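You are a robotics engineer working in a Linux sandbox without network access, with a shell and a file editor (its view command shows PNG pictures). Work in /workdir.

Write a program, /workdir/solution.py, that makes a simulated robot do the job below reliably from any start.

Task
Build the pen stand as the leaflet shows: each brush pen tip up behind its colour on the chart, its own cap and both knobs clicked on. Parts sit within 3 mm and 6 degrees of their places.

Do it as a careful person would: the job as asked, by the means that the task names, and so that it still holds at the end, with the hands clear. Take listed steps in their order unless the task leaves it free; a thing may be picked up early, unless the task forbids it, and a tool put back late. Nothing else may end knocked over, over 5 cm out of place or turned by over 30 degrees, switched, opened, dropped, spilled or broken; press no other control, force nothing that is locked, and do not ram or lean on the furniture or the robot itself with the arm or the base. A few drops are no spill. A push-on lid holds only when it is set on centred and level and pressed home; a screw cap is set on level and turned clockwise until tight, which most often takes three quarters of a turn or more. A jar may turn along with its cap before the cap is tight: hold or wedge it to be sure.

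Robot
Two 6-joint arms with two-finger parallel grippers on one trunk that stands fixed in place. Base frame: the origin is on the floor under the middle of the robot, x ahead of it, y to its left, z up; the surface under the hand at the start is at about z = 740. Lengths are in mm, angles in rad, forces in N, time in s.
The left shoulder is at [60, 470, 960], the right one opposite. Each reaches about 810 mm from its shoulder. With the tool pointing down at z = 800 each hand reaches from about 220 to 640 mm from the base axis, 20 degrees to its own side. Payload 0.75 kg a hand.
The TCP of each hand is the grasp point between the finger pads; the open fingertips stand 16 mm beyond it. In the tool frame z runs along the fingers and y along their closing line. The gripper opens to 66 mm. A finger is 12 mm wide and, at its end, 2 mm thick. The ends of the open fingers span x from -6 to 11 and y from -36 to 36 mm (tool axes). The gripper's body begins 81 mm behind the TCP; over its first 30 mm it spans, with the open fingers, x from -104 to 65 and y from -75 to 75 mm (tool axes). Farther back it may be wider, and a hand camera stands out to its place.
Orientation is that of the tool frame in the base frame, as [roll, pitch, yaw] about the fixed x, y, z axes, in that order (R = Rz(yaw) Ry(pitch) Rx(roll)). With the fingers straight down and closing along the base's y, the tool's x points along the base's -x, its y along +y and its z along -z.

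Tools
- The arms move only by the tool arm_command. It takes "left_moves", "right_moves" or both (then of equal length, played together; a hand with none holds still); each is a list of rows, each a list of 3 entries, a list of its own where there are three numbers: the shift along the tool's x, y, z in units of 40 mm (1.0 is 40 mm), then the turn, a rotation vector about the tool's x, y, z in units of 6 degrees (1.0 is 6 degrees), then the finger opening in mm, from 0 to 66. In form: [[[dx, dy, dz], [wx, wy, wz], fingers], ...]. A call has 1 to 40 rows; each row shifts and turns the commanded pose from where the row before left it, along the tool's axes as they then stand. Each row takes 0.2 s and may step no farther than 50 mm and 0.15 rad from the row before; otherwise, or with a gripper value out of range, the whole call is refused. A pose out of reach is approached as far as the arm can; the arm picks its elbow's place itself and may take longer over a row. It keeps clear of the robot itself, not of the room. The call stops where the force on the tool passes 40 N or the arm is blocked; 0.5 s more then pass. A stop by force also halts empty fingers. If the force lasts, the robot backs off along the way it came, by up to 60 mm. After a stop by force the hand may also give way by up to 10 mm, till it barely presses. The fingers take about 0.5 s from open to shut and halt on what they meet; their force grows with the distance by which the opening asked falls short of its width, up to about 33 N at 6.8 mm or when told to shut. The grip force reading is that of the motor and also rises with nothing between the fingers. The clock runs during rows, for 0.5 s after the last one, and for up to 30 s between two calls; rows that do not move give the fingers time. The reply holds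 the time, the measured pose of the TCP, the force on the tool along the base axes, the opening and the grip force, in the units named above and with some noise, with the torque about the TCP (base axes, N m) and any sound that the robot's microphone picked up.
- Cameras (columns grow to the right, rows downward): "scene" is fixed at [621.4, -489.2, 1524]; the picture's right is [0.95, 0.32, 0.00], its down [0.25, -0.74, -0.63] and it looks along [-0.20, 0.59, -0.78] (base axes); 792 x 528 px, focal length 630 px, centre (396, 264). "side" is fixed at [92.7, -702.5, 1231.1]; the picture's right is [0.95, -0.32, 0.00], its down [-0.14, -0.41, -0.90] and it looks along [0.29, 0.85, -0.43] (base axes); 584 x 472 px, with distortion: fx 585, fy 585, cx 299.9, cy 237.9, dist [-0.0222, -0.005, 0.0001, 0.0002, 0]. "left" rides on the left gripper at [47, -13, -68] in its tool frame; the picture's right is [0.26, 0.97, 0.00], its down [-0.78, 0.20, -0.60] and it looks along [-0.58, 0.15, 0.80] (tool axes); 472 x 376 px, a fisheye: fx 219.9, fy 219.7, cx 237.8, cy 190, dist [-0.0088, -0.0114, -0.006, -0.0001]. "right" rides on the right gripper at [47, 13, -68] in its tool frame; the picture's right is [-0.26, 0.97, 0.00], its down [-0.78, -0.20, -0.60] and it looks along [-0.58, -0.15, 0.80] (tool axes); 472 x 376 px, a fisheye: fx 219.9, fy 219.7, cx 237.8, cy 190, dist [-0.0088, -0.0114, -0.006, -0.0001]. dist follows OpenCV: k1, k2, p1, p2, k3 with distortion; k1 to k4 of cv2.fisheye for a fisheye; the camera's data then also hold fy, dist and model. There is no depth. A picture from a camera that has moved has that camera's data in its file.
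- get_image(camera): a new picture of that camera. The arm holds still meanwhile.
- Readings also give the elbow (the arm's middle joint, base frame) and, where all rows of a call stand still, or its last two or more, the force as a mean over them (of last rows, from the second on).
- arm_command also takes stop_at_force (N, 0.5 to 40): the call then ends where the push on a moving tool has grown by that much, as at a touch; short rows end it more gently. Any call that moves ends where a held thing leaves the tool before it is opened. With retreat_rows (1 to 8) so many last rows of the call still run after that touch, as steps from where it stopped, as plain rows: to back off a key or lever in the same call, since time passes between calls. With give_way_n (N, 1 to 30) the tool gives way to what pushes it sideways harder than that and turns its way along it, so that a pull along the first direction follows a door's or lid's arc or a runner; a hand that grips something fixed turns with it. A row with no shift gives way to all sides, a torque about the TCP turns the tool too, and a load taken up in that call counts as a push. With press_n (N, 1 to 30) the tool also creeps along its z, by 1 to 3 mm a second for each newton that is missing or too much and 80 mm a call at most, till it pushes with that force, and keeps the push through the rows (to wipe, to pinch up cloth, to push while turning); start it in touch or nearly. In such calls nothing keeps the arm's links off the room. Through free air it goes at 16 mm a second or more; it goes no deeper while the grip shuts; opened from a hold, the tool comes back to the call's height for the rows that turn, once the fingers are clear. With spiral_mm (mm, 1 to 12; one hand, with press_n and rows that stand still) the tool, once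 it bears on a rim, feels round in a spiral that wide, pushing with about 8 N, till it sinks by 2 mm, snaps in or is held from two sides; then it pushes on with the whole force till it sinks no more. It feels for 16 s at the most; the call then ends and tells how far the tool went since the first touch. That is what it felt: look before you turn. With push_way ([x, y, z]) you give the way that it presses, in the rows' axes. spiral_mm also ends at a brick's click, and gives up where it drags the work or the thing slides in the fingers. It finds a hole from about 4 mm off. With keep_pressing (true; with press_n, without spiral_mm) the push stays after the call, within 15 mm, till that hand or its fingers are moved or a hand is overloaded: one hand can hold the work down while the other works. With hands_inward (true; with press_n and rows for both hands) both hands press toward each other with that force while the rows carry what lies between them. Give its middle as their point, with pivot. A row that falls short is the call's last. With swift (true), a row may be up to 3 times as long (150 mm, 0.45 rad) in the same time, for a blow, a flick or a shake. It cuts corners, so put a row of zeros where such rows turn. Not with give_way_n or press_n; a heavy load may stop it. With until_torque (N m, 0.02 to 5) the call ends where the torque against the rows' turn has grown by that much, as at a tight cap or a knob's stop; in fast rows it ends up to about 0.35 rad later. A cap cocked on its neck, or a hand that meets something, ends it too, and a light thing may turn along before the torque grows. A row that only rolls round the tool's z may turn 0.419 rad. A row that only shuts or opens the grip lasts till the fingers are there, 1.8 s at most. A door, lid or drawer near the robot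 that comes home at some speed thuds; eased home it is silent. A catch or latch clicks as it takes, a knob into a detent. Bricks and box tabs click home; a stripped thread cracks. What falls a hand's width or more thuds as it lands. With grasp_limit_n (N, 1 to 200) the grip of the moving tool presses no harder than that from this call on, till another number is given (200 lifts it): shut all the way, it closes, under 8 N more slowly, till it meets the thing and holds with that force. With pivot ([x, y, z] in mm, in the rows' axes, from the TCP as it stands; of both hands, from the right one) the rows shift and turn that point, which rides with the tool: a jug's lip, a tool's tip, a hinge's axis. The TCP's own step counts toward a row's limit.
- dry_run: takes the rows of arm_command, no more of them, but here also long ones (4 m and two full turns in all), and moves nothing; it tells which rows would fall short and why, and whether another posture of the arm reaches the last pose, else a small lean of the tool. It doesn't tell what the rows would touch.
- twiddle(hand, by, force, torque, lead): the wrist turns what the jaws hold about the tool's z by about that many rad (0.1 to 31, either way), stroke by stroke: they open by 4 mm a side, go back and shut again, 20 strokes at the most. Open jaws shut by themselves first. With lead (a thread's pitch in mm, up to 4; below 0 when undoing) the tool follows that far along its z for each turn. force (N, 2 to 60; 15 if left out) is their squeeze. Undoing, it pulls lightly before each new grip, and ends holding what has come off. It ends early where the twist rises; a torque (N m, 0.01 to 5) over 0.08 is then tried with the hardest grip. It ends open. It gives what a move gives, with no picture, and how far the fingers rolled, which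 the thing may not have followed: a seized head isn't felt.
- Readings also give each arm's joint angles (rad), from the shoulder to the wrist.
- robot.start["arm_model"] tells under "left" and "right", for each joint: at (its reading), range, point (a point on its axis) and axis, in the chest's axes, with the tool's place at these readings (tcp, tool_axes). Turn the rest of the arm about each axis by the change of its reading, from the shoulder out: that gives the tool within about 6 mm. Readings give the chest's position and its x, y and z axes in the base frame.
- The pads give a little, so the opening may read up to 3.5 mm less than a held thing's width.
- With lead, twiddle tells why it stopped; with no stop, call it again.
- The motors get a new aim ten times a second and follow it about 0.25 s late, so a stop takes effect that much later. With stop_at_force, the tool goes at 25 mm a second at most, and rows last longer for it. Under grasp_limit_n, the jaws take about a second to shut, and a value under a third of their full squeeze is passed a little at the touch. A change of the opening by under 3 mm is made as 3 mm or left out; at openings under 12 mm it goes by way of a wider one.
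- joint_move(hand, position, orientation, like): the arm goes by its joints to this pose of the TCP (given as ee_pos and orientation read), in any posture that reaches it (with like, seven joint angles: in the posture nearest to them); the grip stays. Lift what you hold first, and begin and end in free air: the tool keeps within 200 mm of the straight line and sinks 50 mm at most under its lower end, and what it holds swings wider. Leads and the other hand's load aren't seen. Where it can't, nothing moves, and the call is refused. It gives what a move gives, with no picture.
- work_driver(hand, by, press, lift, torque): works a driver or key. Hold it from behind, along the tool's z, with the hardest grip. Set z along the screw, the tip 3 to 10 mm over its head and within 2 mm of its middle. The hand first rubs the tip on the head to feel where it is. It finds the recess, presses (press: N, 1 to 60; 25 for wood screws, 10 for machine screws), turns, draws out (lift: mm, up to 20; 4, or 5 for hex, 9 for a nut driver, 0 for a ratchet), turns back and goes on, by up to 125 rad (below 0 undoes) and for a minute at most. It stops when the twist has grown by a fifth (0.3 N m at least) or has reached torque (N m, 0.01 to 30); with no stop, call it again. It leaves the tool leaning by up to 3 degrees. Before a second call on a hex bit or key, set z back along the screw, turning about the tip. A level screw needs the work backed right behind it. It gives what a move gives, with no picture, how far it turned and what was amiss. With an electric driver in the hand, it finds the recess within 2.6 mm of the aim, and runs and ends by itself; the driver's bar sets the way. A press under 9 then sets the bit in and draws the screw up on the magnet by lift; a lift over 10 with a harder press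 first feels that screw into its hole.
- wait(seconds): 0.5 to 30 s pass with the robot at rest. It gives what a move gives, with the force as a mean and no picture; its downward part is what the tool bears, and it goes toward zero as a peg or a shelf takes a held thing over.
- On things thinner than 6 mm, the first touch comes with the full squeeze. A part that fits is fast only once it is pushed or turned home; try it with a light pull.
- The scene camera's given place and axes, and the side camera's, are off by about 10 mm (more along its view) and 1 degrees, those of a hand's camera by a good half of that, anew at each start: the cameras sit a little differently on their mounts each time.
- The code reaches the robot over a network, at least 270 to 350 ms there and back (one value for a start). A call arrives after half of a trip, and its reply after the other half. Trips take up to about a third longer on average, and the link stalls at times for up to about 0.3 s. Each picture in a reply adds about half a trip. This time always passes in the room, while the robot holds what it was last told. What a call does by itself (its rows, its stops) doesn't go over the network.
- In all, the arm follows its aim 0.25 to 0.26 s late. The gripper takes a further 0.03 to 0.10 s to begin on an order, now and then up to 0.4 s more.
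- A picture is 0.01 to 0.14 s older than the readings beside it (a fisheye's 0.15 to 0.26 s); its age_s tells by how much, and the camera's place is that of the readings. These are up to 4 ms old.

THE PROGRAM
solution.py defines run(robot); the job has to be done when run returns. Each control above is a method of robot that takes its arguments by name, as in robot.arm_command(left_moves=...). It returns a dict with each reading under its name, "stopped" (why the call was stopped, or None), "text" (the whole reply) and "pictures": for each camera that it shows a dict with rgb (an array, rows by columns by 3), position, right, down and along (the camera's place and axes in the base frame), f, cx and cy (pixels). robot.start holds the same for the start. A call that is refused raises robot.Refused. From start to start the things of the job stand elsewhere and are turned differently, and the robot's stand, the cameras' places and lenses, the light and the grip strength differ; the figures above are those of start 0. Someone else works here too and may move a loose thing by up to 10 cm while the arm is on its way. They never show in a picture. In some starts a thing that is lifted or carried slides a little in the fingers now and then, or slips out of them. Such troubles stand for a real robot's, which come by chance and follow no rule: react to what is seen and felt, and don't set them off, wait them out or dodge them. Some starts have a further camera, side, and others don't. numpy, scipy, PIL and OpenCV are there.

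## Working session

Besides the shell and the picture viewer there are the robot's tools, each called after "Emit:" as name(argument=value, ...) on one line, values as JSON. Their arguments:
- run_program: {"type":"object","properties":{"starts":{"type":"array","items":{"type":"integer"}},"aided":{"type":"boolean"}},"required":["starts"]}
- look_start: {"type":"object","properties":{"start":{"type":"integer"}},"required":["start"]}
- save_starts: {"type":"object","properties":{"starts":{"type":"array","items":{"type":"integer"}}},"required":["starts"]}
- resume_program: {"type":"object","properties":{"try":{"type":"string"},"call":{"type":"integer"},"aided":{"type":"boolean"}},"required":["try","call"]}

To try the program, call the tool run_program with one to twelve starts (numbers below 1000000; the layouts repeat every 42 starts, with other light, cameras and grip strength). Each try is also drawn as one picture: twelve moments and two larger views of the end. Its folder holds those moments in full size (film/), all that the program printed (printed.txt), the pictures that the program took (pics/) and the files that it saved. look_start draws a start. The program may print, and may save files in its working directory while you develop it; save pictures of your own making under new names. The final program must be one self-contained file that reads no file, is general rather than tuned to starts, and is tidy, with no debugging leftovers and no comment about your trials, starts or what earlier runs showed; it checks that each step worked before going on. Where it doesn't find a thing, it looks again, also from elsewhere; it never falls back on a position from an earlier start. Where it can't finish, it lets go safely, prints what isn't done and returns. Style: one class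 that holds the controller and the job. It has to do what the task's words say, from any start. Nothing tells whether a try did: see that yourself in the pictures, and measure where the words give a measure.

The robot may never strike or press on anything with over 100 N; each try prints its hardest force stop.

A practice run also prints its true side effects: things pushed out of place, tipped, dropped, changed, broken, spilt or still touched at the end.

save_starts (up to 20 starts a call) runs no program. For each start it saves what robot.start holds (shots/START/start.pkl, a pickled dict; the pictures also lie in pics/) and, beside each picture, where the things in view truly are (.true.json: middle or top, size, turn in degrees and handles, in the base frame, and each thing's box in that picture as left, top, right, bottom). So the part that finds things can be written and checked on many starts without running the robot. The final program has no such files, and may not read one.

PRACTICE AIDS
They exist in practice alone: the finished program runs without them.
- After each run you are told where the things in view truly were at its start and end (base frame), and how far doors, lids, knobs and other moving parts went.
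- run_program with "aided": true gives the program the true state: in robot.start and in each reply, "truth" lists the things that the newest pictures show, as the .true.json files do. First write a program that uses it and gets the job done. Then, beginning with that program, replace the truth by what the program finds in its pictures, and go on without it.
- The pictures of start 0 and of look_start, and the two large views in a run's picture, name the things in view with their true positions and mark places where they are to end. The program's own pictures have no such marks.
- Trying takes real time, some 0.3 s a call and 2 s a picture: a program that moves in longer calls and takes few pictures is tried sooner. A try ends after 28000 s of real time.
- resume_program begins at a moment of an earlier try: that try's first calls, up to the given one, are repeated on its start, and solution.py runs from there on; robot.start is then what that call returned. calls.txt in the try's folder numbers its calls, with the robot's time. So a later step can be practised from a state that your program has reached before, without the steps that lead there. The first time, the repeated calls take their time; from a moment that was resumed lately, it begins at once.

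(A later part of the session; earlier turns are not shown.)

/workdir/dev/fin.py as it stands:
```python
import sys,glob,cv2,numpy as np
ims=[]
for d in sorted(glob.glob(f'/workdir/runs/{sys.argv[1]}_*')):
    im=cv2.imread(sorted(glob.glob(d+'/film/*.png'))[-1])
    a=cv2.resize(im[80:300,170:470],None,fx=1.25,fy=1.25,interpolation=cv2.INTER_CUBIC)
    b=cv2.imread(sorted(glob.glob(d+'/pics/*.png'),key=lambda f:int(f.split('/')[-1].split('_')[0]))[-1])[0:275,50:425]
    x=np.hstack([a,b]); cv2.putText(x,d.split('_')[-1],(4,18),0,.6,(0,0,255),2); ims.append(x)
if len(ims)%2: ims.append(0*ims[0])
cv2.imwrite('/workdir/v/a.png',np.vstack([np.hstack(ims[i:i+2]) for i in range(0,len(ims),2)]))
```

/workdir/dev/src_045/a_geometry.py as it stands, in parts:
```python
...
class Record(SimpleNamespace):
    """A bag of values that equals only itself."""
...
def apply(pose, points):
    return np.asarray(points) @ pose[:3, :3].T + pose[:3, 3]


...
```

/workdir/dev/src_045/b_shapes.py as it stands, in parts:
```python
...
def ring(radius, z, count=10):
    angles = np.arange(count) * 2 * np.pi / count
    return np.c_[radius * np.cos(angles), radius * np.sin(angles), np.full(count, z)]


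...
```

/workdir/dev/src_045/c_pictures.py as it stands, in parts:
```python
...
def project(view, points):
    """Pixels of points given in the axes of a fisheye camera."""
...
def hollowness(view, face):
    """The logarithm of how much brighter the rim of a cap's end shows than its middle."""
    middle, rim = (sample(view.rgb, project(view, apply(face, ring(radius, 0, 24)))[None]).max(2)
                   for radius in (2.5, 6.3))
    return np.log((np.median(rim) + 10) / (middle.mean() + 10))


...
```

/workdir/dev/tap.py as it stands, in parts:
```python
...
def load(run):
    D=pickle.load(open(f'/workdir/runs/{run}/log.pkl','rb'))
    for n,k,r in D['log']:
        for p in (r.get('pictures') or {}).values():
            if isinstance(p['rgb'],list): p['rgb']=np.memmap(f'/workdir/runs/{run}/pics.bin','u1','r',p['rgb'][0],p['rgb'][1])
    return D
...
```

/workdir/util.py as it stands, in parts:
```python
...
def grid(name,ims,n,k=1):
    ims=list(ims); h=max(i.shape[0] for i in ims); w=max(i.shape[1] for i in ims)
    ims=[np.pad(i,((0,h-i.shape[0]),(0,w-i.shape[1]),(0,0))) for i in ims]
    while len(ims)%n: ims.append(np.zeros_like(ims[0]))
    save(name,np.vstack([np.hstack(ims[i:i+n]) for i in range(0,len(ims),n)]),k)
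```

Emit:
run_program(starts=[126,141,137,143,145,161,165,149], aided=true)

```text
start 126: the program ran to its end; ended at 1581 s after 781 calls; force stops 0; side effects: none; picture: runs/046_start126/film.png
truly, at the start (base frame, mm): pen stand foot middle [468.0, 84.0, 752.0], turned -91.0 degrees; pillar middle [360.0, -270.0, 776.0], turned 94.0 degrees; pillar middle [529.0, -232.0, 776.0], turned -72.0 degrees; pen deck middle [371.0, -77.0, 756.0], turned -88.0 degrees; colour chart middle [559.0, 287.0, 765.0], turned -86.0 degrees; red brush pen middle [318.0, 236.0, 759.0], turned -78.0 degrees; orange brush pen middle [296.0, 342.0, 759.0], turned -78.0 degrees; yellow brush pen middle [332.0, 165.0, 759.0], turned -78.0 degrees; green brush pen middle [303.0, 307.0, 759.0], turned -78.0 degrees; blue brush pen middle [289.0, 377.0, 759.0], turned -78.0 degrees; purple brush pen middle [325.0, 200.0, 759.0], turned -78.0 degrees; pink brush pen middle [311.0, 271.0, 759.0], turned -78.0 degrees; pillar knob middle [530.0, -108.0, 765.0], turned -93.0 degrees; pillar knob middle [526.0, -168.0, 765.0], turned -93.0 degrees; red brush pen cap middle [272.0, -7.0, 768.0], turned -97.0 degrees; orange brush pen cap middle [272.0, -121.0, 758.0], turned 157.0 degrees
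truly, at the end (base frame, mm): pen stand foot middle [468.0, 84.0, 752.0], turned -91.0 degrees; pillar middle [474.0, -46.0, 787.0], turned 11.0 degrees; pillar middle [477.0, 214.0, 787.0], turned -24.0 degrees; pen deck middle [475.0, 84.0, 808.0], turned -91.0 degrees; colour chart middle [442.0, 84.0, 770.0], turned -91.0 degrees; red brush pen middle [477.0, 179.0, 818.0], turned 177.0 degrees; orange brush pen middle [477.0, 147.0, 818.0], turned -66.0 degrees; yellow brush pen middle [476.0, 116.0, 818.0], turned -80.0 degrees; green brush pen middle [476.0, 84.0, 818.0], turned -87.0 degrees; blue brush pen middle [475.0, 52.0, 818.0], turned -87.0 degrees; purple brush pen middle [475.0, 19.0, 818.0], turned -102.0 degrees; pink brush pen middle [474.0, -12.0, 818.0], turned -101.0 degrees; pillar knob middle [477.0, 214.0, 821.0], turned -49.0 degrees; pillar knob middle [474.0, -46.0, 821.0], turned -34.0 degrees; red brush pen cap middle [477.0, 180.0, 878.0], turned -19.0 degrees; orange brush pen cap middle [477.0, 147.0, 878.0], turned 165.0 degrees
The pen stand is built.
calls 781 real 1753 robot 1337 cpu 255 MB 416

start 141: the program ran to its end; ended at 2404 s after 1142 calls; force stops 0; side effects: none; picture: runs/046_start141/film.png
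truly, at the start (base frame, mm): pen stand foot middle [571.0, 70.0, 752.0], turned -91.0 degrees; pillar middle [644.0, 46.0, 776.0], turned -107.0 degrees; pillar middle [737.0, -143.0, 776.0], turned -90.0 degrees; pen deck middle [447.0, -19.0, 756.0], turned -97.0 degrees; colour chart middle [655.0, 303.0, 765.0], turned -88.0 degrees; red brush pen middle [431.0, 258.0, 759.0], turned -97.0 degrees; orange brush pen middle [444.0, 365.0, 759.0], turned -97.0 degrees; yellow brush pen middle [421.0, 185.0, 759.0], turned -97.0 degrees; green brush pen middle [440.0, 329.0, 759.0], turned -97.0 degrees; blue brush pen middle [449.0, 400.0, 759.0], turned -97.0 degrees; purple brush pen middle [426.0, 221.0, 759.0], turned -97.0 degrees; pink brush pen middle [435.0, 292.0, 759.0], turned -97.0 degrees; pillar knob middle [573.0, -191.0, 765.0], turned -78.0 degrees; pillar knob middle [586.0, -250.0, 765.0], turned -78.0 degrees; red brush pen cap middle [342.0, -101.0, 758.0], turned 164.0 degrees; orange brush pen cap middle [361.0, -225.0, 768.0], turned -88.0 degrees
truly, at the end (base frame, mm): pen stand foot middle [571.0, 70.0, 752.0], turned -92.0 degrees; pillar middle [582.0, 199.0, 787.0], turned -148.0 degrees; pillar middle [575.0, -61.0, 787.0], turned -80.0 degrees; pen deck middle [578.0, 69.0, 808.0], turned -92.0 degrees; colour chart middle [545.0, 70.0, 770.0], turned -92.0 degrees; red brush pen middle [581.0, 166.0, 818.0], turned -65.0 degrees; orange brush pen middle [580.0, 134.0, 818.0], turned -80.0 degrees; yellow brush pen middle [579.0, 102.0, 818.0], turned -61.0 degrees; green brush pen middle [578.0, 70.0, 818.0], turned -103.0 degrees; blue brush pen middle [577.0, 38.0, 819.0], turned -80.0 degrees; purple brush pen middle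 [576.0, 6.0, 818.0], turned -80.0 degrees; pink brush pen middle [576.0, -27.0, 818.0], turned -82.0 degrees; pillar knob middle [582.0, 199.0, 821.0], turned -42.0 degrees; pillar knob middle [575.0, -61.0, 821.0], turned -2.0 degrees; red brush pen cap middle [581.0, 166.0, 878.0], turned -151.0 degrees; orange brush pen cap middle [580.0, 134.0, 878.0], turned -101.0 degrees
569 the red cap slid in the fingers
Trouble: no grip takes the red cap to its place.
616 the left hand does not get to the red cap
625 the left hand does not get to the red cap
731 the yellow cap is not where it should be
949 the pink cap does not go in
1050 the pink cap does not go in
1103 the pink cap is not where it should be
The pen stand is built.
calls 1142 real 3200 robot 2729 cpu 315 MB 443

start 137: the program ran to its end; ended at 1267 s after 707 calls; force stops 0; side effects: none; picture: runs/046_start137/film.png
truly, at the start (base frame, mm): pen stand foot middle [562.0, 66.0, 752.0], turned -91.0 degrees; pillar middle [616.0, -285.0, 776.0], turned 66.0 degrees; pillar middle [663.0, -179.0, 776.0], turned 118.0 degrees; pen deck middle [460.0, -191.0, 756.0], turned -87.0 degrees; colour chart middle [676.0, 142.0, 765.0], turned -90.0 degrees; red brush pen middle [384.0, 114.0, 759.0], turned -90.0 degrees; orange brush pen middle [384.0, 222.0, 759.0], turned -90.0 degrees; yellow brush pen middle [384.0, 41.0, 759.0], turned -90.0 degrees; green brush pen middle [384.0, 186.0, 759.0], turned -90.0 degrees; blue brush pen middle [384.0, 257.0, 759.0], turned -90.0 degrees; purple brush pen middle [384.0, 77.0, 759.0], turned -90.0 degrees; pink brush pen middle [384.0, 149.0, 759.0], turned -90.0 degrees; pillar knob middle [545.0, -159.0, 765.0], turned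 -92.0 degrees; pillar knob middle [543.0, -219.0, 765.0], turned -92.0 degrees; red brush pen cap middle [374.0, -146.0, 768.0], turned -101.0 degrees; orange brush pen cap middle [352.0, -264.0, 768.0], turned -101.0 degrees
truly, at the end (base frame, mm): pen stand foot middle [562.0, 66.0, 752.0], turned -91.0 degrees; pillar middle [566.0, -65.0, 787.0], turned 123.0 degrees; pillar middle [573.0, 195.0, 787.0], turned -169.0 degrees; pen deck middle [569.0, 65.0, 808.0], turned -91.0 degrees; colour chart middle [536.0, 66.0, 770.0], turned -91.0 degrees; red brush pen middle [572.0, 161.0, 818.0], turned -81.0 degrees; orange brush pen middle [571.0, 129.0, 818.0], turned -82.0 degrees; yellow brush pen middle [570.0, 97.0, 818.0], turned -74.0 degrees; green brush pen middle [569.0, 65.0, 818.0], turned -102.0 degrees; blue brush pen middle [569.0, 34.0, 818.0], turned -103.0 degrees; purple brush pen middle [568.0, 1.0, 818.0], turned -103.0 degrees; pink brush pen middle [567.0, -31.0, 818.0], turned -119.0 degrees; pillar knob middle [573.0, 195.0, 821.0], turned -9.0 degrees; pillar knob middle [566.0, -65.0, 821.0], turned -138.0 degrees; red brush pen cap middle [572.0, 161.0, 878.0], turned -27.0 degrees; orange brush pen cap middle [571.0, 129.0, 878.0], turned -58.0 degrees
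178 the knob is not where it should be
The pen stand is built.
calls 707 real 1301 robot 1029 cpu 159 MB 479

start 143: the program ran to its end; ended at 1720 s after 905 calls; force stops 0; side effects: none; picture: runs/046_start143/film.png
truly, at the start (base frame, mm): pen stand foot middle [525.0, 25.0, 752.0], turned -90.0 degrees; pillar middle [394.0, 44.0, 776.0], turned 62.0 degrees; pillar middle [616.0, -98.0, 776.0], turned -148.0 degrees; pen deck middle [404.0, -139.0, 756.0], turned -90.0 degrees; colour chart middle [628.0, 241.0, 765.0], turned -77.0 degrees; red brush pen middle [382.0, 177.0, 759.0], turned -104.0 degrees; orange brush pen middle [409.0, 281.0, 759.0], turned -104.0 degrees; yellow brush pen middle [364.0, 106.0, 759.0], turned -104.0 degrees; green brush pen middle [400.0, 246.0, 759.0], turned -104.0 degrees; blue brush pen middle [418.0, 315.0, 759.0], turned -104.0 degrees; purple brush pen middle [373.0, 141.0, 759.0], turned -104.0 degrees; pink brush pen middle [391.0, 211.0, 759.0], turned -104.0 degrees; pillar knob middle [498.0, -198.0, 765.0], turned -89.0 degrees; pillar knob middle [499.0, -258.0, 765.0], turned -89.0 degrees; red brush pen cap middle [315.0, -155.0, 758.0], turned 58.0 degrees; orange brush pen cap middle [297.0, -267.0, 768.0], turned -94.0 degrees
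truly, at the end (base frame, mm): pen stand foot middle [527.0, 25.0, 752.0], turned -90.0 degrees; pillar middle [536.0, 154.0, 787.0], turned 101.0 degrees; pillar middle [534.0, -106.0, 787.0], turned -101.0 degrees; pen deck middle [535.0, 24.0, 808.0], turned -90.0 degrees; colour chart middle [501.0, 25.0, 770.0], turned -90.0 degrees; red brush pen middle [536.0, 120.0, 818.0], turned -176.0 degrees; orange brush pen middle [536.0, 88.0, 818.0], turned -86.0 degrees; yellow brush pen middle [535.0, 57.0, 819.0], turned -79.0 degrees; green brush pen middle [535.0, 25.0, 818.0], turned -103.0 degrees; blue brush pen middle [535.0, -8.0, 818.0], turned -79.0 degrees; purple brush pen middle [535.0, -40.0, 819.0], turned -111.0 degrees; pink brush pen middle [534.0, -72.0, 818.0], turned -77.0 degrees; pillar knob middle [536.0, 154.0, 821.0], turned -9.0 degrees; pillar knob middle [534.0, -106.0, 821.0], turned -31.0 degrees; red brush pen cap middle [536.0, 120.0, 878.0], turned -69.0 degrees; orange brush pen cap middle [536.0, 88.0, 878.0], turned 160.0 degrees
The pen stand is built.
calls 905 real 1895 robot 1511 cpu 232 MB 421

start 145: the program ran to its end; ended at 1816 s after 901 calls; force stops 0; side effects: none; picture: runs/046_start145/film.png
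truly, at the start (base frame, mm): pen stand foot middle [565.0, 100.0, 752.0], turned -89.0 degrees; pillar middle [517.0, -306.0, 776.0], turned -81.0 degrees; pillar middle [660.0, -302.0, 776.0], turned -94.0 degrees; pen deck middle [470.0, -129.0, 756.0], turned -85.0 degrees; colour chart middle [677.0, 214.0, 765.0], turned -91.0 degrees; red brush pen middle [412.0, 188.0, 759.0], turned -107.0 degrees; orange brush pen middle [443.0, 291.0, 759.0], turned -107.0 degrees; yellow brush pen middle [391.0, 118.0, 759.0], turned -107.0 degrees; green brush pen middle [433.0, 257.0, 759.0], turned -107.0 degrees; blue brush pen middle [454.0, 325.0, 759.0], turned -107.0 degrees; purple brush pen middle [401.0, 153.0, 759.0], turned -107.0 degrees; pink brush pen middle [422.0, 222.0, 759.0], turned -107.0 degrees; pillar knob middle [571.0, -143.0, 765.0], turned -78.0 degrees; pillar knob middle [584.0, -201.0, 765.0], turned -78.0 degrees; red brush pen cap middle [379.0, -85.0, 758.0], turned 162.0 degrees; orange brush pen cap middle [359.0, -204.0, 768.0], turned -91.0 degrees
truly, at the end (base frame, mm): pen stand foot middle [566.0, 99.0, 752.0], turned -89.0 degrees; pillar middle [576.0, -30.0, 787.0], turned 12.0 degrees; pillar middle [571.0, 230.0, 787.0], turned -33.0 degrees; pen deck middle [573.0, 100.0, 808.0], turned -89.0 degrees; colour chart middle [539.0, 99.0, 770.0], turned -89.0 degrees; red brush pen middle [572.0, 195.0, 818.0], turned -61.0 degrees; orange brush pen middle [572.0, 164.0, 818.0], turned -61.0 degrees; yellow brush pen middle [574.0, 132.0, 818.0], turned -77.0 degrees; green brush pen middle [574.0, 100.0, 818.0], turned -79.0 degrees; blue brush pen middle [575.0, 67.0, 819.0], turned -100.0 degrees; purple brush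 pen middle [575.0, 36.0, 818.0], turned -87.0 degrees; pink brush pen middle [576.0, 4.0, 818.0], turned -116.0 degrees; pillar knob middle [571.0, 230.0, 821.0], turned -16.0 degrees; pillar knob middle [576.0, -30.0, 821.0], turned -33.0 degrees; red brush pen cap middle [572.0, 195.0, 878.0], turned -122.0 degrees; orange brush pen cap middle [572.0, 164.0, 878.0], turned -105.0 degrees
The pen stand is built.
calls 901 real 2055 robot 1700 cpu 214 MB 421

start 161: the program ran to its end; ended at 1949 s after 960 calls; force stops 0; side effects: none; picture: runs/046_start161/film.png
truly, at the start (base frame, mm): pen stand foot middle [561.0, -52.0, 752.0], turned -94.0 degrees; pillar middle [500.0, -382.0, 776.0], turned 158.0 degrees; pillar middle [511.0, -236.0, 776.0], turned -172.0 degrees; pen deck middle [441.0, -197.0, 756.0], turned -91.0 degrees; colour chart middle [648.0, 102.0, 765.0], turned -93.0 degrees; red brush pen middle [384.0, 74.0, 759.0], turned -95.0 degrees; orange brush pen middle [393.0, 182.0, 759.0], turned -95.0 degrees; yellow brush pen middle [378.0, 1.0, 759.0], turned -95.0 degrees; green brush pen middle [390.0, 146.0, 759.0], turned -95.0 degrees; blue brush pen middle [396.0, 217.0, 759.0], turned -95.0 degrees; purple brush pen middle [381.0, 37.0, 759.0], turned -95.0 degrees; pink brush pen middle [387.0, 109.0, 759.0], turned -95.0 degrees; pillar knob middle [563.0, -342.0, 765.0], turned -83.0 degrees; pillar knob middle [570.0, -401.0, 765.0], turned -83.0 degrees; red brush pen cap middle [356.0, -199.0, 768.0], turned -84.0 degrees; orange brush pen cap middle [317.0, -325.0, 748.0], turned -2.0 degrees
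truly, at the end (base frame, mm): pen stand foot middle [561.0, -52.0, 752.0], turned -94.0 degrees; pillar middle [560.0, -182.0, 787.0], turned -128.0 degrees; pillar middle [578.0, 78.0, 787.0], turned -172.0 degrees; pen deck middle [569.0, -53.0, 808.0], turned -94.0 degrees; colour chart middle [535.0, -50.0, 770.0], turned -94.0 degrees; red brush pen middle [576.0, 43.0, 818.0], turned -98.0 degrees; orange brush pen middle [574.0, 12.0, 818.0], turned -101.0 degrees; yellow brush pen middle [571.0, -20.0, 818.0], turned -89.0 degrees; green brush pen middle [569.0, -52.0, 818.0], turned -122.0 degrees; blue brush pen middle [567.0, -84.0, 818.0], turned -112.0 degrees; purple brush pen middle [565.0, -116.0, 818.0], turned -100.0 degrees; pink brush pen middle [563.0, -148.0, 818.0], turned -24.0 degrees; pillar knob middle [578.0, 78.0, 821.0], turned -48.0 degrees; pillar knob middle [560.0, -182.0, 821.0], turned 5.0 degrees; red brush pen cap middle [576.0, 43.0, 878.0], turned 172.0 degrees; orange brush pen cap middle [574.0, 12.0, 878.0], turned -73.0 degrees
164 the pillar does not go in
178 the pillar slid in the fingers
760 the yellow cap is not where it should be
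783 the yellow cap is not where it should be
805 the yellow cap is not where it should be
844 the green cap is not where it should be
The pen stand is built.
calls 960 real 2049 robot 1610 cpu 282 MB 472

start 165: the program ran to its end; ended at 1527 s after 779 calls; force stops 0; side effects: none; picture: runs/046_start165/film.png
truly, at the start (base frame, mm): pen stand foot middle [566.0, 120.0, 752.0], turned -88.0 degrees; pillar middle [560.0, -77.0, 776.0], turned -84.0 degrees; pillar middle [652.0, -25.0, 776.0], turned 167.0 degrees; pen deck middle [447.0, -133.0, 756.0], turned -76.0 degrees; colour chart middle [652.0, 197.0, 765.0], turned -87.0 degrees; red brush pen middle [399.0, 190.0, 759.0], turned -104.0 degrees; orange brush pen middle [425.0, 295.0, 759.0], turned -104.0 degrees; yellow brush pen middle [380.0, 120.0, 759.0], turned -104.0 degrees; green brush pen middle [416.0, 260.0, 759.0], turned -104.0 degrees; blue brush pen middle [434.0, 329.0, 759.0], turned -104.0 degrees; purple brush pen middle [389.0, 155.0, 759.0], turned -104.0 degrees; pink brush pen middle [407.0, 224.0, 759.0], turned -104.0 degrees; pillar knob middle [567.0, -180.0, 765.0], turned -70.0 degrees; pillar knob middle [587.0, -237.0, 765.0], turned -70.0 degrees; red brush pen cap middle [327.0, -80.0, 758.0], turned 112.0 degrees; orange brush pen cap middle [352.0, -208.0, 768.0], turned -87.0 degrees
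truly, at the end (base frame, mm): pen stand foot middle [566.0, 120.0, 752.0], turned -88.0 degrees; pillar middle [578.0, -9.0, 787.0], turned -54.0 degrees; pillar middle [569.0, 250.0, 787.0], turned -145.0 degrees; pen deck middle [573.0, 120.0, 808.0], turned -88.0 degrees; colour chart middle [540.0, 119.0, 770.0], turned -88.0 degrees; red brush pen middle [570.0, 216.0, 818.0], turned -79.0 degrees; orange brush pen middle [571.0, 184.0, 818.0], turned -80.0 degrees; yellow brush pen middle [573.0, 152.0, 818.0], turned -75.0 degrees; green brush pen middle [574.0, 120.0, 818.0], turned -102.0 degrees; blue brush pen middle [575.0, 88.0, 818.0], turned -79.0 degrees; purple brush pen middle [576.0, 56.0, 818.0], turned -99.0 degrees; pink brush pen middle [577.0, 24.0, 818.0], turned -100.0 degrees; pillar knob middle [569.0, 250.0, 821.0], turned 10.0 degrees; pillar knob middle [578.0, -9.0, 821.0], turned 8.0 degrees; red brush pen cap middle [570.0, 216.0, 878.0], turned -175.0 degrees; orange brush pen cap middle [571.0, 184.0, 878.0], turned -115.0 degrees
The pen stand is built.
calls 779 real 1683 robot 1337 cpu 226 MB 428

start 149: the program ran to its end; ended at 1350 s after 693 calls; force stops 0; side effects: none; picture: runs/046_start149/film.png
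truly, at the start (base frame, mm): pen stand foot middle [521.0, 45.0, 752.0], turned -88.0 degrees; pillar middle [721.0, -278.0, 776.0], turned 25.0 degrees; pillar middle [315.0, -355.0, 776.0], turned 58.0 degrees; pen deck middle [378.0, -141.0, 756.0], turned -82.0 degrees; colour chart middle [670.0, 203.0, 765.0], turned -93.0 degrees; red brush pen middle [377.0, 227.0, 759.0], turned -89.0 degrees; orange brush pen middle [376.0, 335.0, 759.0], turned -89.0 degrees; yellow brush pen middle [378.0, 154.0, 759.0], turned -89.0 degrees; green brush pen middle [377.0, 299.0, 759.0], turned -89.0 degrees; blue brush pen middle [376.0, 370.0, 759.0], turned -89.0 degrees; purple brush pen middle [378.0, 190.0, 759.0], turned -89.0 degrees; pink brush pen middle [377.0, 262.0, 759.0], turned -89.0 degrees; pillar knob middle [520.0, -179.0, 765.0], turned -119.0 degrees; pillar knob middle [491.0, -231.0, 765.0], turned -119.0 degrees; red brush pen cap middle [290.0, -112.0, 768.0], turned -86.0 degrees; orange brush pen cap middle [298.0, -232.0, 768.0], turned -86.0 degrees
truly, at the end (base frame, mm): pen stand foot middle [517.0, 46.0, 752.0], turned -87.0 degrees; pillar middle [518.0, 177.0, 787.0], turned 128.0 degrees; pillar middle [533.0, -83.0, 787.0], turned 172.0 degrees; pen deck middle [525.0, 46.0, 808.0], turned -87.0 degrees; colour chart middle [492.0, 45.0, 770.0], turned -87.0 degrees; red brush pen middle [520.0, 142.0, 818.0], turned -176.0 degrees; orange brush pen middle [521.0, 110.0, 818.0], turned -82.0 degrees; yellow brush pen middle [523.0, 79.0, 818.0], turned -56.0 degrees; green brush pen middle [526.0, 47.0, 818.0], turned -99.0 degrees; blue brush pen middle [526.0, 14.0, 818.0], turned -98.0 degrees; purple brush pen middle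 [529.0, -18.0, 818.0], turned -119.0 degrees; pink brush pen middle [531.0, -49.0, 818.0], turned -99.0 degrees; pillar knob middle [518.0, 177.0, 821.0], turned -56.0 degrees; pillar knob middle [533.0, -83.0, 821.0], turned -73.0 degrees; red brush pen cap middle [520.0, 142.0, 878.0], turned -49.0 degrees; orange brush pen cap middle [521.0, 110.0, 878.0], turned -130.0 degrees
The pen stand is built.
calls 693 real 1480 robot 1161 cpu 176 MB 407
```

```bash
cd /workdir; python3 dev/fin.py 046; cat dev/n.sh; cat dev/sum.sh
```

```text
#!/bin/bash
# n.sh RUN a b
awk -v a=$2 -v b=$3 '{n=substr($1,2)+0} n>=a && n<=b' /workdir/runs/$1/notes.txt | cut -c1-${4:-190}
#!/bin/bash
for d in /workdir/runs/$1_*; do echo "== $(basename $d) done $(grep -c '=== done' $d/notes.txt) felt $(grep -c felt $d/notes.txt) push $(grep -c '] push' $d/notes.txt)"; grep -E "TROU|found| find|odds|TEXT" $d/notes.txt | grep -v -E "heard: (snap|click)'\]|first touch" | cut -c1-${2:-130} | head -${3:-14}; done
```

View /workdir/v/a.png

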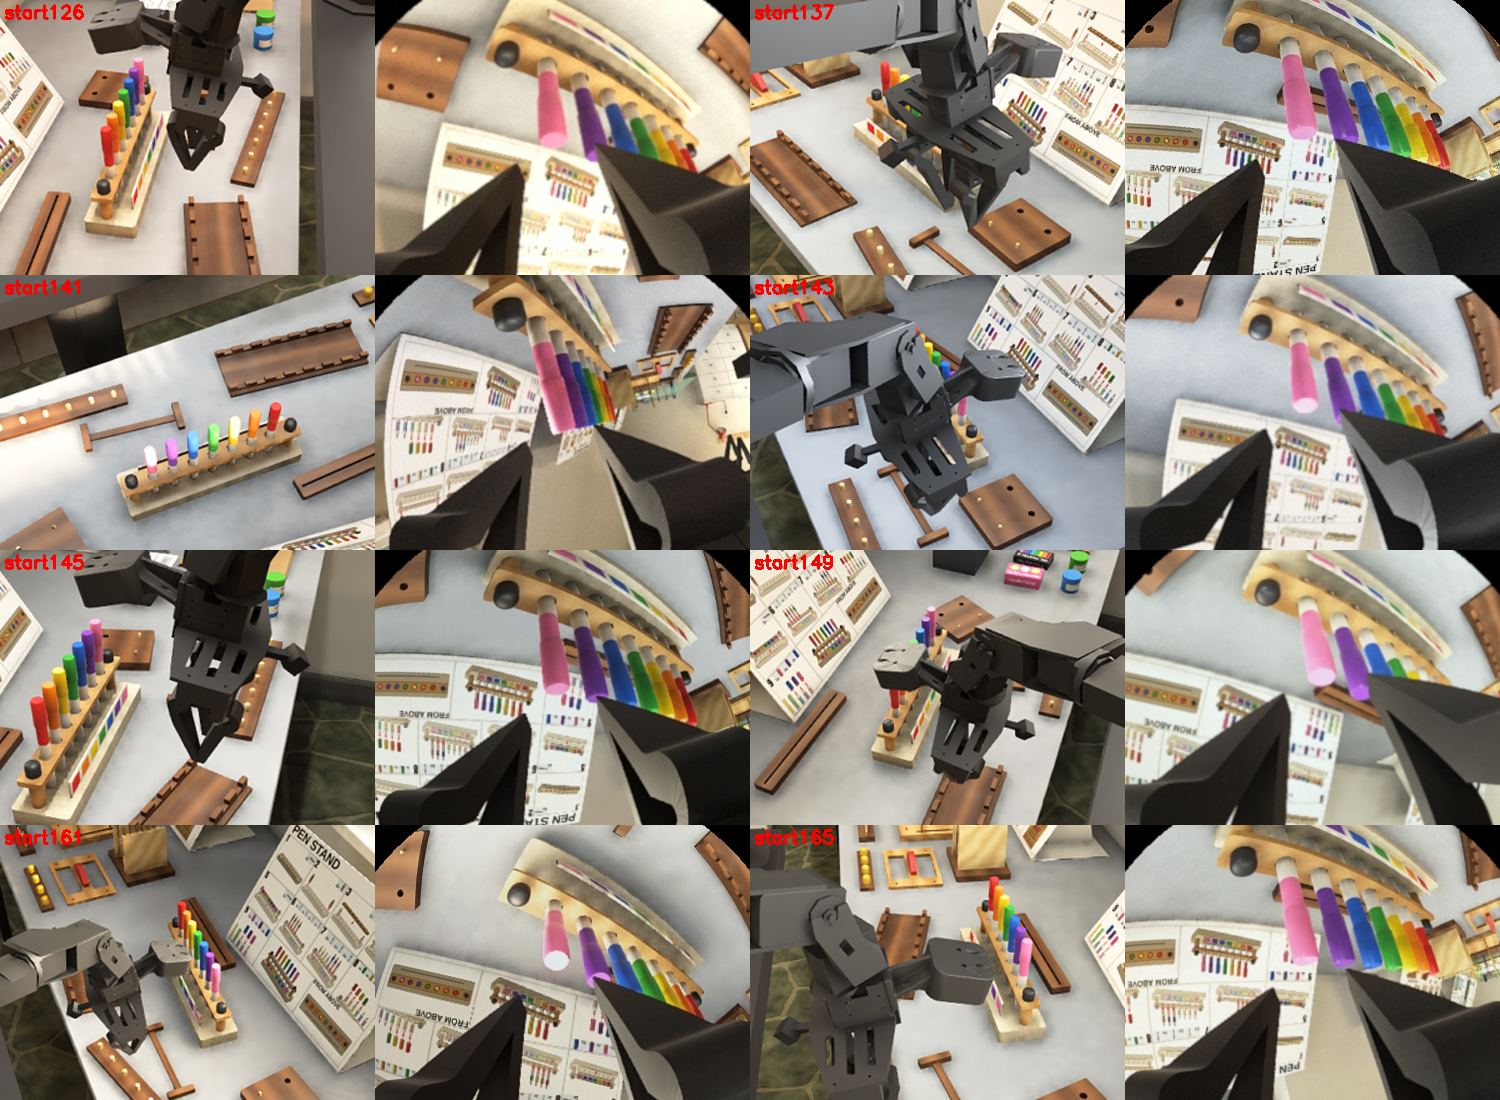

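```bash
cd /workdir && grep -n -E "plan|TROU|===|== park|odds| find" runs/046_start141/notes.txt | awk -F: '{ $1=""; print }' | awk '{n=substr($1,2)+0} n>=545' | sed -E 's/ q \[.*\] gape/ gape/' | cut -c1-150
```

```text
 [557] === done pink pen 1039
 [559] odds -1.47
 [559] plan red cap take  left grip 76.00 [-10.3 -0.0 30.0] lean 32.88 gape 16 cost 3.15
 [567] plan red cap put  left grip 76.22 [-7.6 0.2 31.6] lean 13.78 gape 16 cost 3.60
 [569] TROUBLE the red cap slid in the fingers
 [585] odds 0.31
 [585] plan pink cap take  right grip 90.00 [-2.5 -11.5 18.0] lean 30.01 gape 16 cost 2.21
 [597] odds -1.15
 [597] plan pink cap put  right grip 90.15 [-2.3 13.0 17.9] lean 14.93 gape 16 cost 1.10
 [608] == parked pink cap 1221
 [608] plan red cap take  left grip 76.00 [-10.3 -0.0 30.0] lean 32.73 gape 16 cost 3.03
 [616] TROUBLE the left hand does not get to the red cap
 [617] plan red cap take  left grip 76.00 [-9.1 0.0 9.8] lean 32.36 gape 6 cost 18.22
 [625] TROUBLE the left hand does not get to the red cap
 [626] plan red cap take  right grip 90.00 [-10.0 0.0 7.5] lean 30.21 gape 6 cost 18.12
 [640] plan red cap put  right grip 89.59 [-15.1 0.2 6.4] lean 15.00 gape 6 cost 2.28
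 [649] plan red cap take  left grip 64.00 [-7.9 0.0 30.6] lean 26.00 gape 6 cost 2.21
 [658] plan red cap put GOAL left grip 63.43 [-7.7 0.0 32.0] lean 63.41 gape 6 cost 2.51
 [677] === done red cap 1386
 [677] plan orange cap take  right grip 15.00 [0.9 0.0 30.4] lean 14.85 gape 16 cost 1.06
 [687] plan orange cap put  right grip 15.05 [1.3 0.1 29.9] lean 15.05 gape 16 cost 1.44
 [697] plan orange cap take  left grip 27.00 [-0.5 0.0 36.5] lean 27.00 gape 16 cost 1.16
 [708] plan orange cap put GOAL left grip 26.84 [-0.7 -0.1 35.7] lean 26.86 gape 16 cost 1.36
 [729] === done orange cap 1492
 [729] plan yellow cap take  left grip 27.00 [-0.5 0.0 36.5] lean 26.78 gape 16 cost 1.15
 [731] TROUBLE the yellow cap is not where it should be
 [738]  find yellow cap 3 1.04  up 1.00
 [738] plan yellow cap take  left grip 27.00 [-0.5 0.0 36.5] lean 27.05 gape 16 cost 1.16
 [748] plan yellow cap put GOAL left grip 27.32 [0.8 -0.2 36.1] lean 27.34 gape 16 cost 1.56
 [762] === done yellow cap 1554
 [762] plan green cap take  right grip 56.00 [-3.6 0.0 35.4] lean 56.26 gape 16 cost 1.95
 [773] plan green cap put GOAL right grip 55.82 [-3.9 -0.1 34.7] lean 55.78 gape 16 cost 3.00
 [793] === done green cap 1608
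 [793] plan blue cap take  right grip 48.00 [-2.8 0.0 35.9] lean 47.57 gape 16 cost 1.60
 [802] plan blue cap put GOAL right grip 48.23 [-2.4 0.1 34.2] lean 48.19 gape 16 cost 2.26
 [820] === done blue cap 1655
 [820] plan purple cap take  right grip 38.00 [-1.7 0.0 30.3] lean 37.89 gape 16 cost 1.37
 [829] plan purple cap put GOAL right grip 37.99 [-1.3 0.2 29.1] lean 37.96 gape 16 cost 2.07
 [844] === done purple cap 1695
 [844] plan pink cap take  right grip 64.00 [-10.1 -0.0 26.1] lean 26.00 gape 16 cost 1.90
 [852] plan pink cap put GOAL right grip 64.39 [-11.2 0.2 28.4] lean 64.36 gape 16 cost 1.92
 [949] TROUBLE the pink cap does not go in
 [950] plan pink cap put GOAL right grip 67.28 [-13.2 -0.3 30.0] lean 67.28 gape 16 cost 2.10
 [1050] TROUBLE the pink cap does not go in
 [1051] plan pink cap put GOAL right grip 62.64 [-10.5 3.3 32.4] lean 62.67 gape 16 cost 5.60
 [1103] TROUBLE the pink cap is not where it should be
 [1110]  find pink cap 3 1.29  up 0.01
 [1113] odds 1.1549819
 [1113] plan pink cap take  right grip 64.00 [-7.9 0.0 17.6] lean 25.14 gape 16 cost 2.19
 [1123] plan pink cap put GOAL right grip 63.87 [-8.0 -0.2 17.0] lean 63.91 gape 16 cost 2.10
 [1141] === done pink cap 2399
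```

```bash
cd /workdir && dev/n.sh 046_start141 557 657 170 | sed -E 's/ q \[.*\] gape/ gape/'
```

```text
[557]  seated l pink pen 0.98 0.44 False true [576, -27, 819] t0 est [575.6 -34.1 818.2]
[557] === done pink pen 1039
[559]  end l red cap 0.35 1.00
[559] odds -1.47
[559] plan red cap take  left grip 76.00 [-10.3 -0.0 30.0] lean 32.88 gape 16 cost 3.15
[563]  look l red cap 0.97 0.89 true [342, -101, 758] t90 est [338.0 -106.5 758.7]
[563] off 22 [1.7 -2.8 3.4 0.2 0.3 0.2]
[564] off 0 [0.8 -1.1 0.4 0.1 0.2 0.3]
[567]  track l [0.79, 0.73, 0.66, 0.64] [-2.8 0.2 -1.6 0.6 0.2 -0.0] doubt 1.54 w 14.50 true [341, -100, 796] t86 est [336.8 -106.9 794.2]
[567] plan red cap put  left grip 76.22 [-7.6 0.2 31.6] lean 13.78 gape 16 cost 3.60
[569]  track l f1.00 d0.00 [0.62, 0.74, 0.75] [-2.7 0.2 -0.8 0.8 -5.8 -0.0] doubt 1.53 w 14.20 true [350, 113, 773] t85 est [347.7 107.6 771.3]
[569] TROUBLE the red cap slid in the fingers
[571]  track l f1.00 d0.00 [0.81, 0.74, 0.68] [-3.0 0.2 -0.4 0.7 -6.0 -0.0] doubt 1.67 w 14.20 true [339, -97, 778] t90 est [334.5 -103.8 779.3]
[573]  track l f0.02 f0.00 d0.00 [0.84, 0.76, 0.69, 0.61] [-3.2 0.2 -0.1 0.7 -6.1 -0.0] doubt 5.86 w 14.20 true [341, -98, 761] t90 est [336.4 -103.6 762.5]
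[574]   down [-0.3 0.3 0.1 0.2 0.1 -0.3] F [-2.7 4.9 4.8]
[575]   down [0.0 -0.8 0.1 0.1 -0.0 -0.3] F [-2.4 4.8 8.5]
[581]  end r pink cap 0.62 0.22
[584]  end l pink cap 0.10 0.90
[585] odds 0.31
[585] plan pink cap take  right grip 90.00 [-2.5 -11.5 18.0] lean 30.01 gape 16 cost 2.21
[589]  look r pink cap 0.91 0.81 
[589] off 22 [-1.4 2.5 0.3 -0.5 -0.5 0.3]
[592] off 0 [-0.3 0.5 -0.2 -0.1 -0.1 0.1]
[595]  track r [0.94] [0.1 1.4 -0.0 0.2 -0.4 0.1] doubt 7.64 w 35.20 
[597]  end l pink cap 0.19 0.93
[597] odds -1.15
[597] plan pink cap put  right grip 90.15 [-2.3 13.0 17.9] lean 14.93 gape 16 cost 1.10
[600]  track r f0.85 f0.85 d0.00 [0.82, 0.79, 0.72, 0.62] [-0.3 1.6 35.9 -179.9 -0.1 -0.8] doubt 4.26 w 35.20 
[602]  track r f0.89 d0.48 d0.00 [0.88] [-0.4 1.6 35.9 -179.9 -0.1 -0.9] doubt 4.07 w 35.20 
[603]   down [-1.5 -0.7 2.8 0.0 0.1 0.4] F [-3.2 -4.7 1.9]
[604]   down [0.2 1.5 0.7 0.2 -0.1 0.2] F [-4.1 -6.6 2.2]
[605]   down [0.5 1.9 0.5 0.4 0.1 -0.1] F [0.9 1.8 9.1]
[608] == parked pink cap 1221
[608] plan red cap take  left grip 76.00 [-10.3 -0.0 30.0] lean 32.73 gape 16 cost 3.03
[613]  look l red cap 1.00 0.96 true [341, -104, 748] t90 est [336.7 -109.4 749.4]
[614] off 22 [3.9 -4.4 4.5 0.4 0.6 0.1]
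[616] off 0 [-4.9 2.3 -6.5 -0.5 -0.3 1.1]
[616] TROUBLE the left hand does not get to the red cap
[617] plan red cap take  left grip 76.00 [-9.1 0.0 9.8] lean 32.36 gape 6 cost 18.22
[621]  look l red cap 0.91 0.92 true [341, -104, 748] t90 est [337.3 -108.0 748.6]
[623] off 22 [-2.0 2.2 1.6 -0.2 -0.2 0.0]
[625] off 0 [4.8 -3.9 -4.1 0.7 1.0 0.0]
[625] TROUBLE the left hand does not get to the red cap
[626] plan red cap take  right grip 90.00 [-10.0 0.0 7.5] lean 30.21 gape 6 cost 18.12
[631]  look r red cap 0.96 0.98 true [344, -105, 748] t90 est [340.1 -109.3 749.8]
[631] off 22 [1.5 1.8 -1.2 -0.4 -0.3 -0.6]
[637] off 0 [-0.9 -0.1 -1.7 -0.0 -0.1 -0.5]
[640]  track r [0.67, 0.71, 0.61, 0.78] [5.1 -0.2 1.2 0.6 -0.4 -0.0] doubt 4.32 w 15.10 true [346, -104, 789] t90 est [344.1 -107.4 788.0]
[640] plan red cap put  right grip 89.59 [-15.1 0.2 6.4] lean 15.00 gape 6 cost 2.28
[642]  track r f0.55 f1.00 d0.93 [0.93] [8.0 -0.2 0.8 0.7 -0.1 0.0] doubt 4.07 w 15.10 true [364, 82, 766] t90 est [363.5 77.0 764.6]
[644]  track r f0.57 f0.57 d0.37 d0.38 [0.96] [8.1 -0.2 0.9 0.6 0.2 0.0] doubt 4.05 w 15.10 true [359, 81, 750] t90 est [358.9 76.8 748.7]
[645]   down [0.3 -1.3 -1.7 -0.2 0.3 -0.2] F [-0.6 -1.6 11.5]
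[646]   down [0.7 -0.2 -1.7 0.1 0.2 -0.2] F [-0.2 -2.4 9.8]
[649] plan red cap take  left grip 64.00 [-7.9 0.0 30.6] lean 26.00 gape 6 cost 2.21
[654]  look l red cap 0.99 0.93 true [361, 85, 748] t90 est [359.6 80.7 748.5]
[654] off 22 [-3.0 1.9 4.9 -0.4 0.3 -0.4]
[655] off 0 [-1.4 1.4 -0.7 -0.3 0.7 -0.1]
```

```bash
cd /workdir && dev/n.sh 046_start141 844 900 150 | sed -E 's/ q \[.*\] gape/ gape/' ; echo ...; dev/n.sh 046_start141 1085 1142 150 | sed -E 's/ q \[.*\] gape/ gape/'; cat dev/looks.py
```

```text
[844]  seated r purple cap 1.15 0.66 True 
[844] === done purple cap 1695
[844] plan pink cap take  right grip 64.00 [-10.1 -0.0 26.1] lean 26.00 gape 16 cost 1.90
[848]  look r pink cap 0.96 0.97 
[848] off 22 [3.0 0.3 -5.0 -1.2 -0.9 -0.7]
[849] off 0 [1.7 -1.2 -1.4 -0.3 0.4 -0.2]
[852]  track r [0.98] [0.9 -0.2 -2.3 -0.0 0.4 0.0] doubt 1.29 w 15.30 
[852] plan pink cap put GOAL right grip 64.39 [-11.2 0.2 28.4] lean 64.36 gape 16 cost 1.92
[854]  track r f0.88 d0.91 [0.81, 0.8, 0.73] [1.0 -0.3 -2.4 -0.1 0.4 0.0] doubt 0.85 w 15.10 
[856]  track r f0.89 d0.85 d0.73 [0.83, 0.83] [1.5 -0.3 -2.8 -0.0 0.3 0.0] doubt 1.01 w 15.10 
[861]   above [-0.6 0.4 0.3 0.1 -0.2 0.2] F [3.2 2.3 -0.5]
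[862]   down [2.6 3.6 27.6 1.8 -0.8 -0.2] F [-3.2 -1.2 13.5]
[863]   down [3.1 3.5 27.4 2.1 -0.2 -0.8] F [1.1 0.3 13.4]
[865]   pushed [2.8 4.7 28.8 2.9 0.5 -1.1] F [0.9 -0.2 1.4]
[867]  track r f0.85 f0.87 d0.82 d0.95 [0.71, 0.76] [1.3 -0.3 -2.9 0.1 0.2 -0.0] doubt 1.09 w 15.10 
[869]  track l f0.80 f0.84 d0.99 [0.91] [2.2 -0.2 -4.2 -0.0 0.5 0.0] doubt 0.69 w 15.10 
[876]   above [-1.1 0.8 0.4 0.2 0.2 0.2] F [1.7 0.8 0.3]
[877]   down [2.0 3.6 26.4 1.6 -0.6 -0.3] F [-1.2 0.2 11.3]
[878]   down [2.7 3.4 26.3 1.6 -0.7 -0.4] F [-1.1 -0.2 11.8]
[879]    TEXT ['the right tool went since the first touch: [-0.3, 3.4, 0.4]']
[881]  track r f0.89 d0.79 d0.67 [0.71, 0.67] [2.7 -0.2 -3.9 -0.1 -0.8 0.0] doubt 1.01 w 15.10 
[881]   felt [1.9 6.0 26.7 1.0 -0.8 -0.9] F [0.9 0.3 5.5]
[883]  track r f0.95 d0.87 [0.77] [2.7 -0.2 -3.6 -0.1 -1.1 0.0] doubt 0.97 w 15.10 
[885]  track l f0.84 f0.74 d1.00 [0.81, 0.89] [2.3 -0.1 -3.0 -0.3 2.5 -0.0] doubt 0.70 w 15.10 
[887]   above [-0.3 0.0 -1.0 -0.4 -0.2 0.3] F [-1.1 -0.8 -1.4]
[888]   down [3.6 3.5 27.2 1.4 -0.9 -0.3] F [0.8 1.3 12.9]
[889]    TEXT ['the right tool went since the first touch: [-2.0, 3.0, 0.4]']
[891]  track r f0.92 d0.75 d0.99 [0.79, 0.74, 0.67] [2.6 -0.2 -3.7 -0.3 -0.7 0.0] doubt 1.01 w 15.10 
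[891]   felt [0.8 6.5 26.6 2.7 -0.7 -1.8] F [-0.6 -1.1 5.2]
[893]  track r f0.98 d0.90 [0.85, 0.8, 0.66] [2.6 -0.3 -3.8 -0.4 -0.9 0.0] doubt 0.96 w 15.10 
[895]  track l f0.86 d0.98 [0.84, 0.79, 0.83] [1.3 -0.3 -3.6 -0.6 2.4 -0.0] doubt 0.66 w 15.10 
[897]   above [-0.4 -0.4 -1.1 -0.1 -0.2 0.1] F [1.3 0.8 -0.2]
[898]   down [2.6 2.5 26.6 1.6 -0.7 -0.5] F [-1.7 -0.6 14.2]
[899]   down [3.9 3.0 26.5 1.4 -0.7 -0.4] F [-3.9 -2.1 11.0]
[900]    TEXT ['the right tool went since the first touch: [0.4, -2.5, 0.3]']
...
[1085]   down [-1.6 -1.3 4.5 -0.6 0.8 -0.1] F [-3.1 -1.7 2.2]
[1086]   down [0.1 -0.2 -0.0 -0.1 0.1 -0.1] F [-6.3 -3.2 2.5]
[1087]   down [0.9 1.2 -0.4 0.4 -0.4 0.0] F [0.5 -0.3 5.1]
[1089]   down [0.2 2.5 -0.2 1.3 -0.3 -0.2] F [3.0 0.9 2.5]
[1091]   down [-0.1 2.8 -0.7 1.8 -0.2 -0.4] F [2.6 1.7 2.9]
[1093]   down [-2.5 4.2 -1.1 2.3 -0.1 -0.3] F [2.2 0.8 2.2]
[1097]  seated r pink cap 0.45 0.39 False 
[1100]  seated r pink cap 0.35 0.29 False 
[1103]  seated l pink cap 0.32 0.26 False 
[1103] TROUBLE the pink cap is not where it should be
[1110]  find pink cap 3 1.29  up 0.01
[1113]  end r pink cap 0.72 0.96
[1113] odds 1.1549819
[1113] plan pink cap take  right grip 64.00 [-7.9 0.0 17.6] lean 25.14 gape 16 cost 2.19
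[1117]  look r pink cap 0.91 0.90 
[1118] off 22 [-2.6 -0.6 3.7 0.2 -0.1 -0.3]
[1120] off 0 [-0.2 -0.1 0.5 0.0 0.0 0.1]
[1123]  track r [0.82, 0.78, 0.71, 0.67] [0.1 0.0 0.6 -0.5 -0.1 -0.0] doubt 1.13 w 15.10 
[1123] plan pink cap put GOAL right grip 63.87 [-8.0 -0.2 17.0] lean 63.91 gape 16 cost 2.10
[1125]  track r f0.81 f0.87 d0.84 d0.89 [0.81, 0.78, 0.69, 0.65] [0.2 -0.0 0.7 -0.4 -0.1 -0.0] doubt 1.00 w 15.10 
[1127]  track r f0.86 d0.81 d0.83 [0.85, 0.77, 0.71, 0.64] [0.4 -0.1 0.7 -0.4 -0.1 -0.0] doubt 0.91 w 15.10 
[1129]   above [0.1 0.0 -0.8 0.1 -0.2 0.1] F [2.2 1.6 -1.8]
[1130]   down [-2.6 -0.2 8.7 -0.0 0.4 0.2] F [0.9 -0.2 2.3]
[1131]   down [-1.7 -0.7 3.2 -0.2 0.3 0.1] F [-4.2 -2.4 2.0]
[1132]   down [-1.2 0.0 1.4 0.1 0.1 0.0] F [-4.1 -2.6 3.4]
[1133]   down [0.0 0.1 1.1 0.1 -0.1 -0.0] F [-4.6 -1.2 3.7]
[1135]   down [-2.1 -0.0 1.1 0.4 0.4 -0.1] F [3.7 1.6 3.4]
[1136]    TEXT ['heard: snap']
[1137]   down [-2.0 -2.8 -0.3 0.2 0.6 -0.3] F [2.3 1.4 3.3]
[1141]  seated r pink cap 1.19 0.65 True 
[1141] === done pink cap 2399
import sys,glob,cv2; sys.path.insert(0,'/workdir'); import util
run=sys.argv[1]; fs=sorted(glob.glob(f'/workdir/runs/{run}/look_*.jpg'))
if len(sys.argv)>2:
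    want=[int(a) for a in sys.argv[2].split(',')]; fs=[min(fs,key=lambda f:abs(int(f[-8:-4])-w)) for w in want]
n=int(sys.argv[3]) if len(sys.argv)>3 else 3
ims=[cv2.imread(f)[...,::-1] for f in fs]; k=min(1,1700/(n*ims[0].shape[1]))
util.grid('a',[cv2.resize(i,None,fx=k,fy=k,interpolation=cv2.INTER_AREA) for i in ims],n)
```

```bash
cd /workdir && cat dev/pz.py; python3 - <<'EOF'
import sys; sys.path[:0]=['/workdir/dev']
from exp import *
D=load('046_start141'); ims=[]
for e in D['ends']:
    n,name,lens,rel,end,sight,share,pose,truth=e
    rgb=lens['rgb'] if isinstance(lens['rgb'],np.ndarray) else None
    print(n,name,sight,share,None if rgb is None else rgb.shape, end[2,2])
EOF
grep -n "def hollowness" -A22 src/*.py | cut -d- -f3- 
```

```text
# crops: RUN call:x0,y0,x1,y1 ...
import sys,glob,cv2,numpy as np
d='/workdir/runs/'+sys.argv[1]
fs=sorted(glob.glob(d+'/pics/*.png'),key=lambda f:int(f.split('/')[-1].split('_')[0]))
fs=[f for f in fs if not f.split('/')[-1].startswith('000')]
F=dict(zip([l.split()[0] for l in open(d+'/calls.txt') if 'get_image' in l],fs)); ims=[]
for a in sys.argv[2:]:
    c,*b=a.split(':'); x0,y0,x1,y1=map(int,b[0].split(',')) if b else (0,0,472,376)
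    im=cv2.imread(F[c])[y0:y1,x0:x1]; s=360/im.shape[0]; im=cv2.resize(im,None,fx=s,fy=s,interpolation=cv2.INTER_CUBIC)[:360]; cv2.putText(im,c,(4,18),0,.6,(0,255,255),2); ims.append(im)
cv2.imwrite('/workdir/v/a.png',np.hstack(ims))
559 red cap 0.34502076753080824 1.0 (376, 472, 3) 1.0
581 pink cap 0.6203333347422473 0.21645021645021645 (376, 472, 3) 1.0
584 pink cap 0.095915770564645 0.8955223880597015 (376, 472, 3) -1.0
597 pink cap 0.18692912650402413 0.9310344827586207 (376, 472, 3) -1.0
1113 pink cap 0.7182002166755317 0.9583333333333334 (376, 472, 3) -1.0
src/c_pictures.py:191:def hollowness(view, face):
    """The logarithm of how much brighter the rim of a cap's end shows than its middle."""
    middle, rim = (sample(view.rgb, project(view, apply(face, ring(radius, 0, 24)))[None]).max(2)
                   for radius in (2.5, 6.3))
    return np.log((np.median(rim) + 10) / (middle.mean() + 10))


# The part of the table that is searched.
CELL = 3.0
GRID = np.stack(np.meshgrid(np.arange(180, 820, CELL), np.arange(-560, 520, CELL), TABLE,
                            indexing="ij"), -1)[:, :, 0]


def candidates(shape, views, near, roam, racked):
    """Resting poses in which a shape agrees with the colours in the views, best first.

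    Its first rest is the likeliest, where the table's cells may have a rack for that.
    """
    levels, found = {}, []
    unlikely = (norm(GRID[..., :2] - near, axis=2) / roam) ** 2
    rows, columns = unlikely.shape
    for rest in shape.rests:
        upright = shape.round and rest[2, 2] > 0.9
```

```bash
cd /workdir && python3 - <<'EOF'
import sys; sys.path[:0]=['/workdir/dev']
from exp import *
import util
D=load('046_start141'); ims=[]
for e in D['ends']:
    n,name,lens,rel,end,sight,share,pose,truth=e
    v=Record(lens=lens,rgb=lens['rgb'].astype('f4'),pose=np.eye(4))
    im=lens['rgb'].copy()
    try:
        c=project(v,apply(rel@end,ring(6.3,0,24)))
        h=hollowness(v,rel@end)
    except Exception as ex:
        print(ex); raise
    m=c.mean(0).astype(int); 
    P=cv2.copyMakeBorder(im,60,60,60,60,0)[m[1]:m[1]+120,m[0]:m[0]+120]
    P=cv2.resize(P,None,fx=3,fy=3,interpolation=cv2.INTER_CUBIC)
    for p in c: cv2.circle(P,tuple(((p-m+60.5)*3).astype(int)),1,(0,255,0),-1)
    cv2.putText(P,f'{n} {h:.2f}',(4,18),0,.6,(255,255,0),2); ims.append(P)
util.grid('a',ims,5)
EOF
```

```text
(no output)
```

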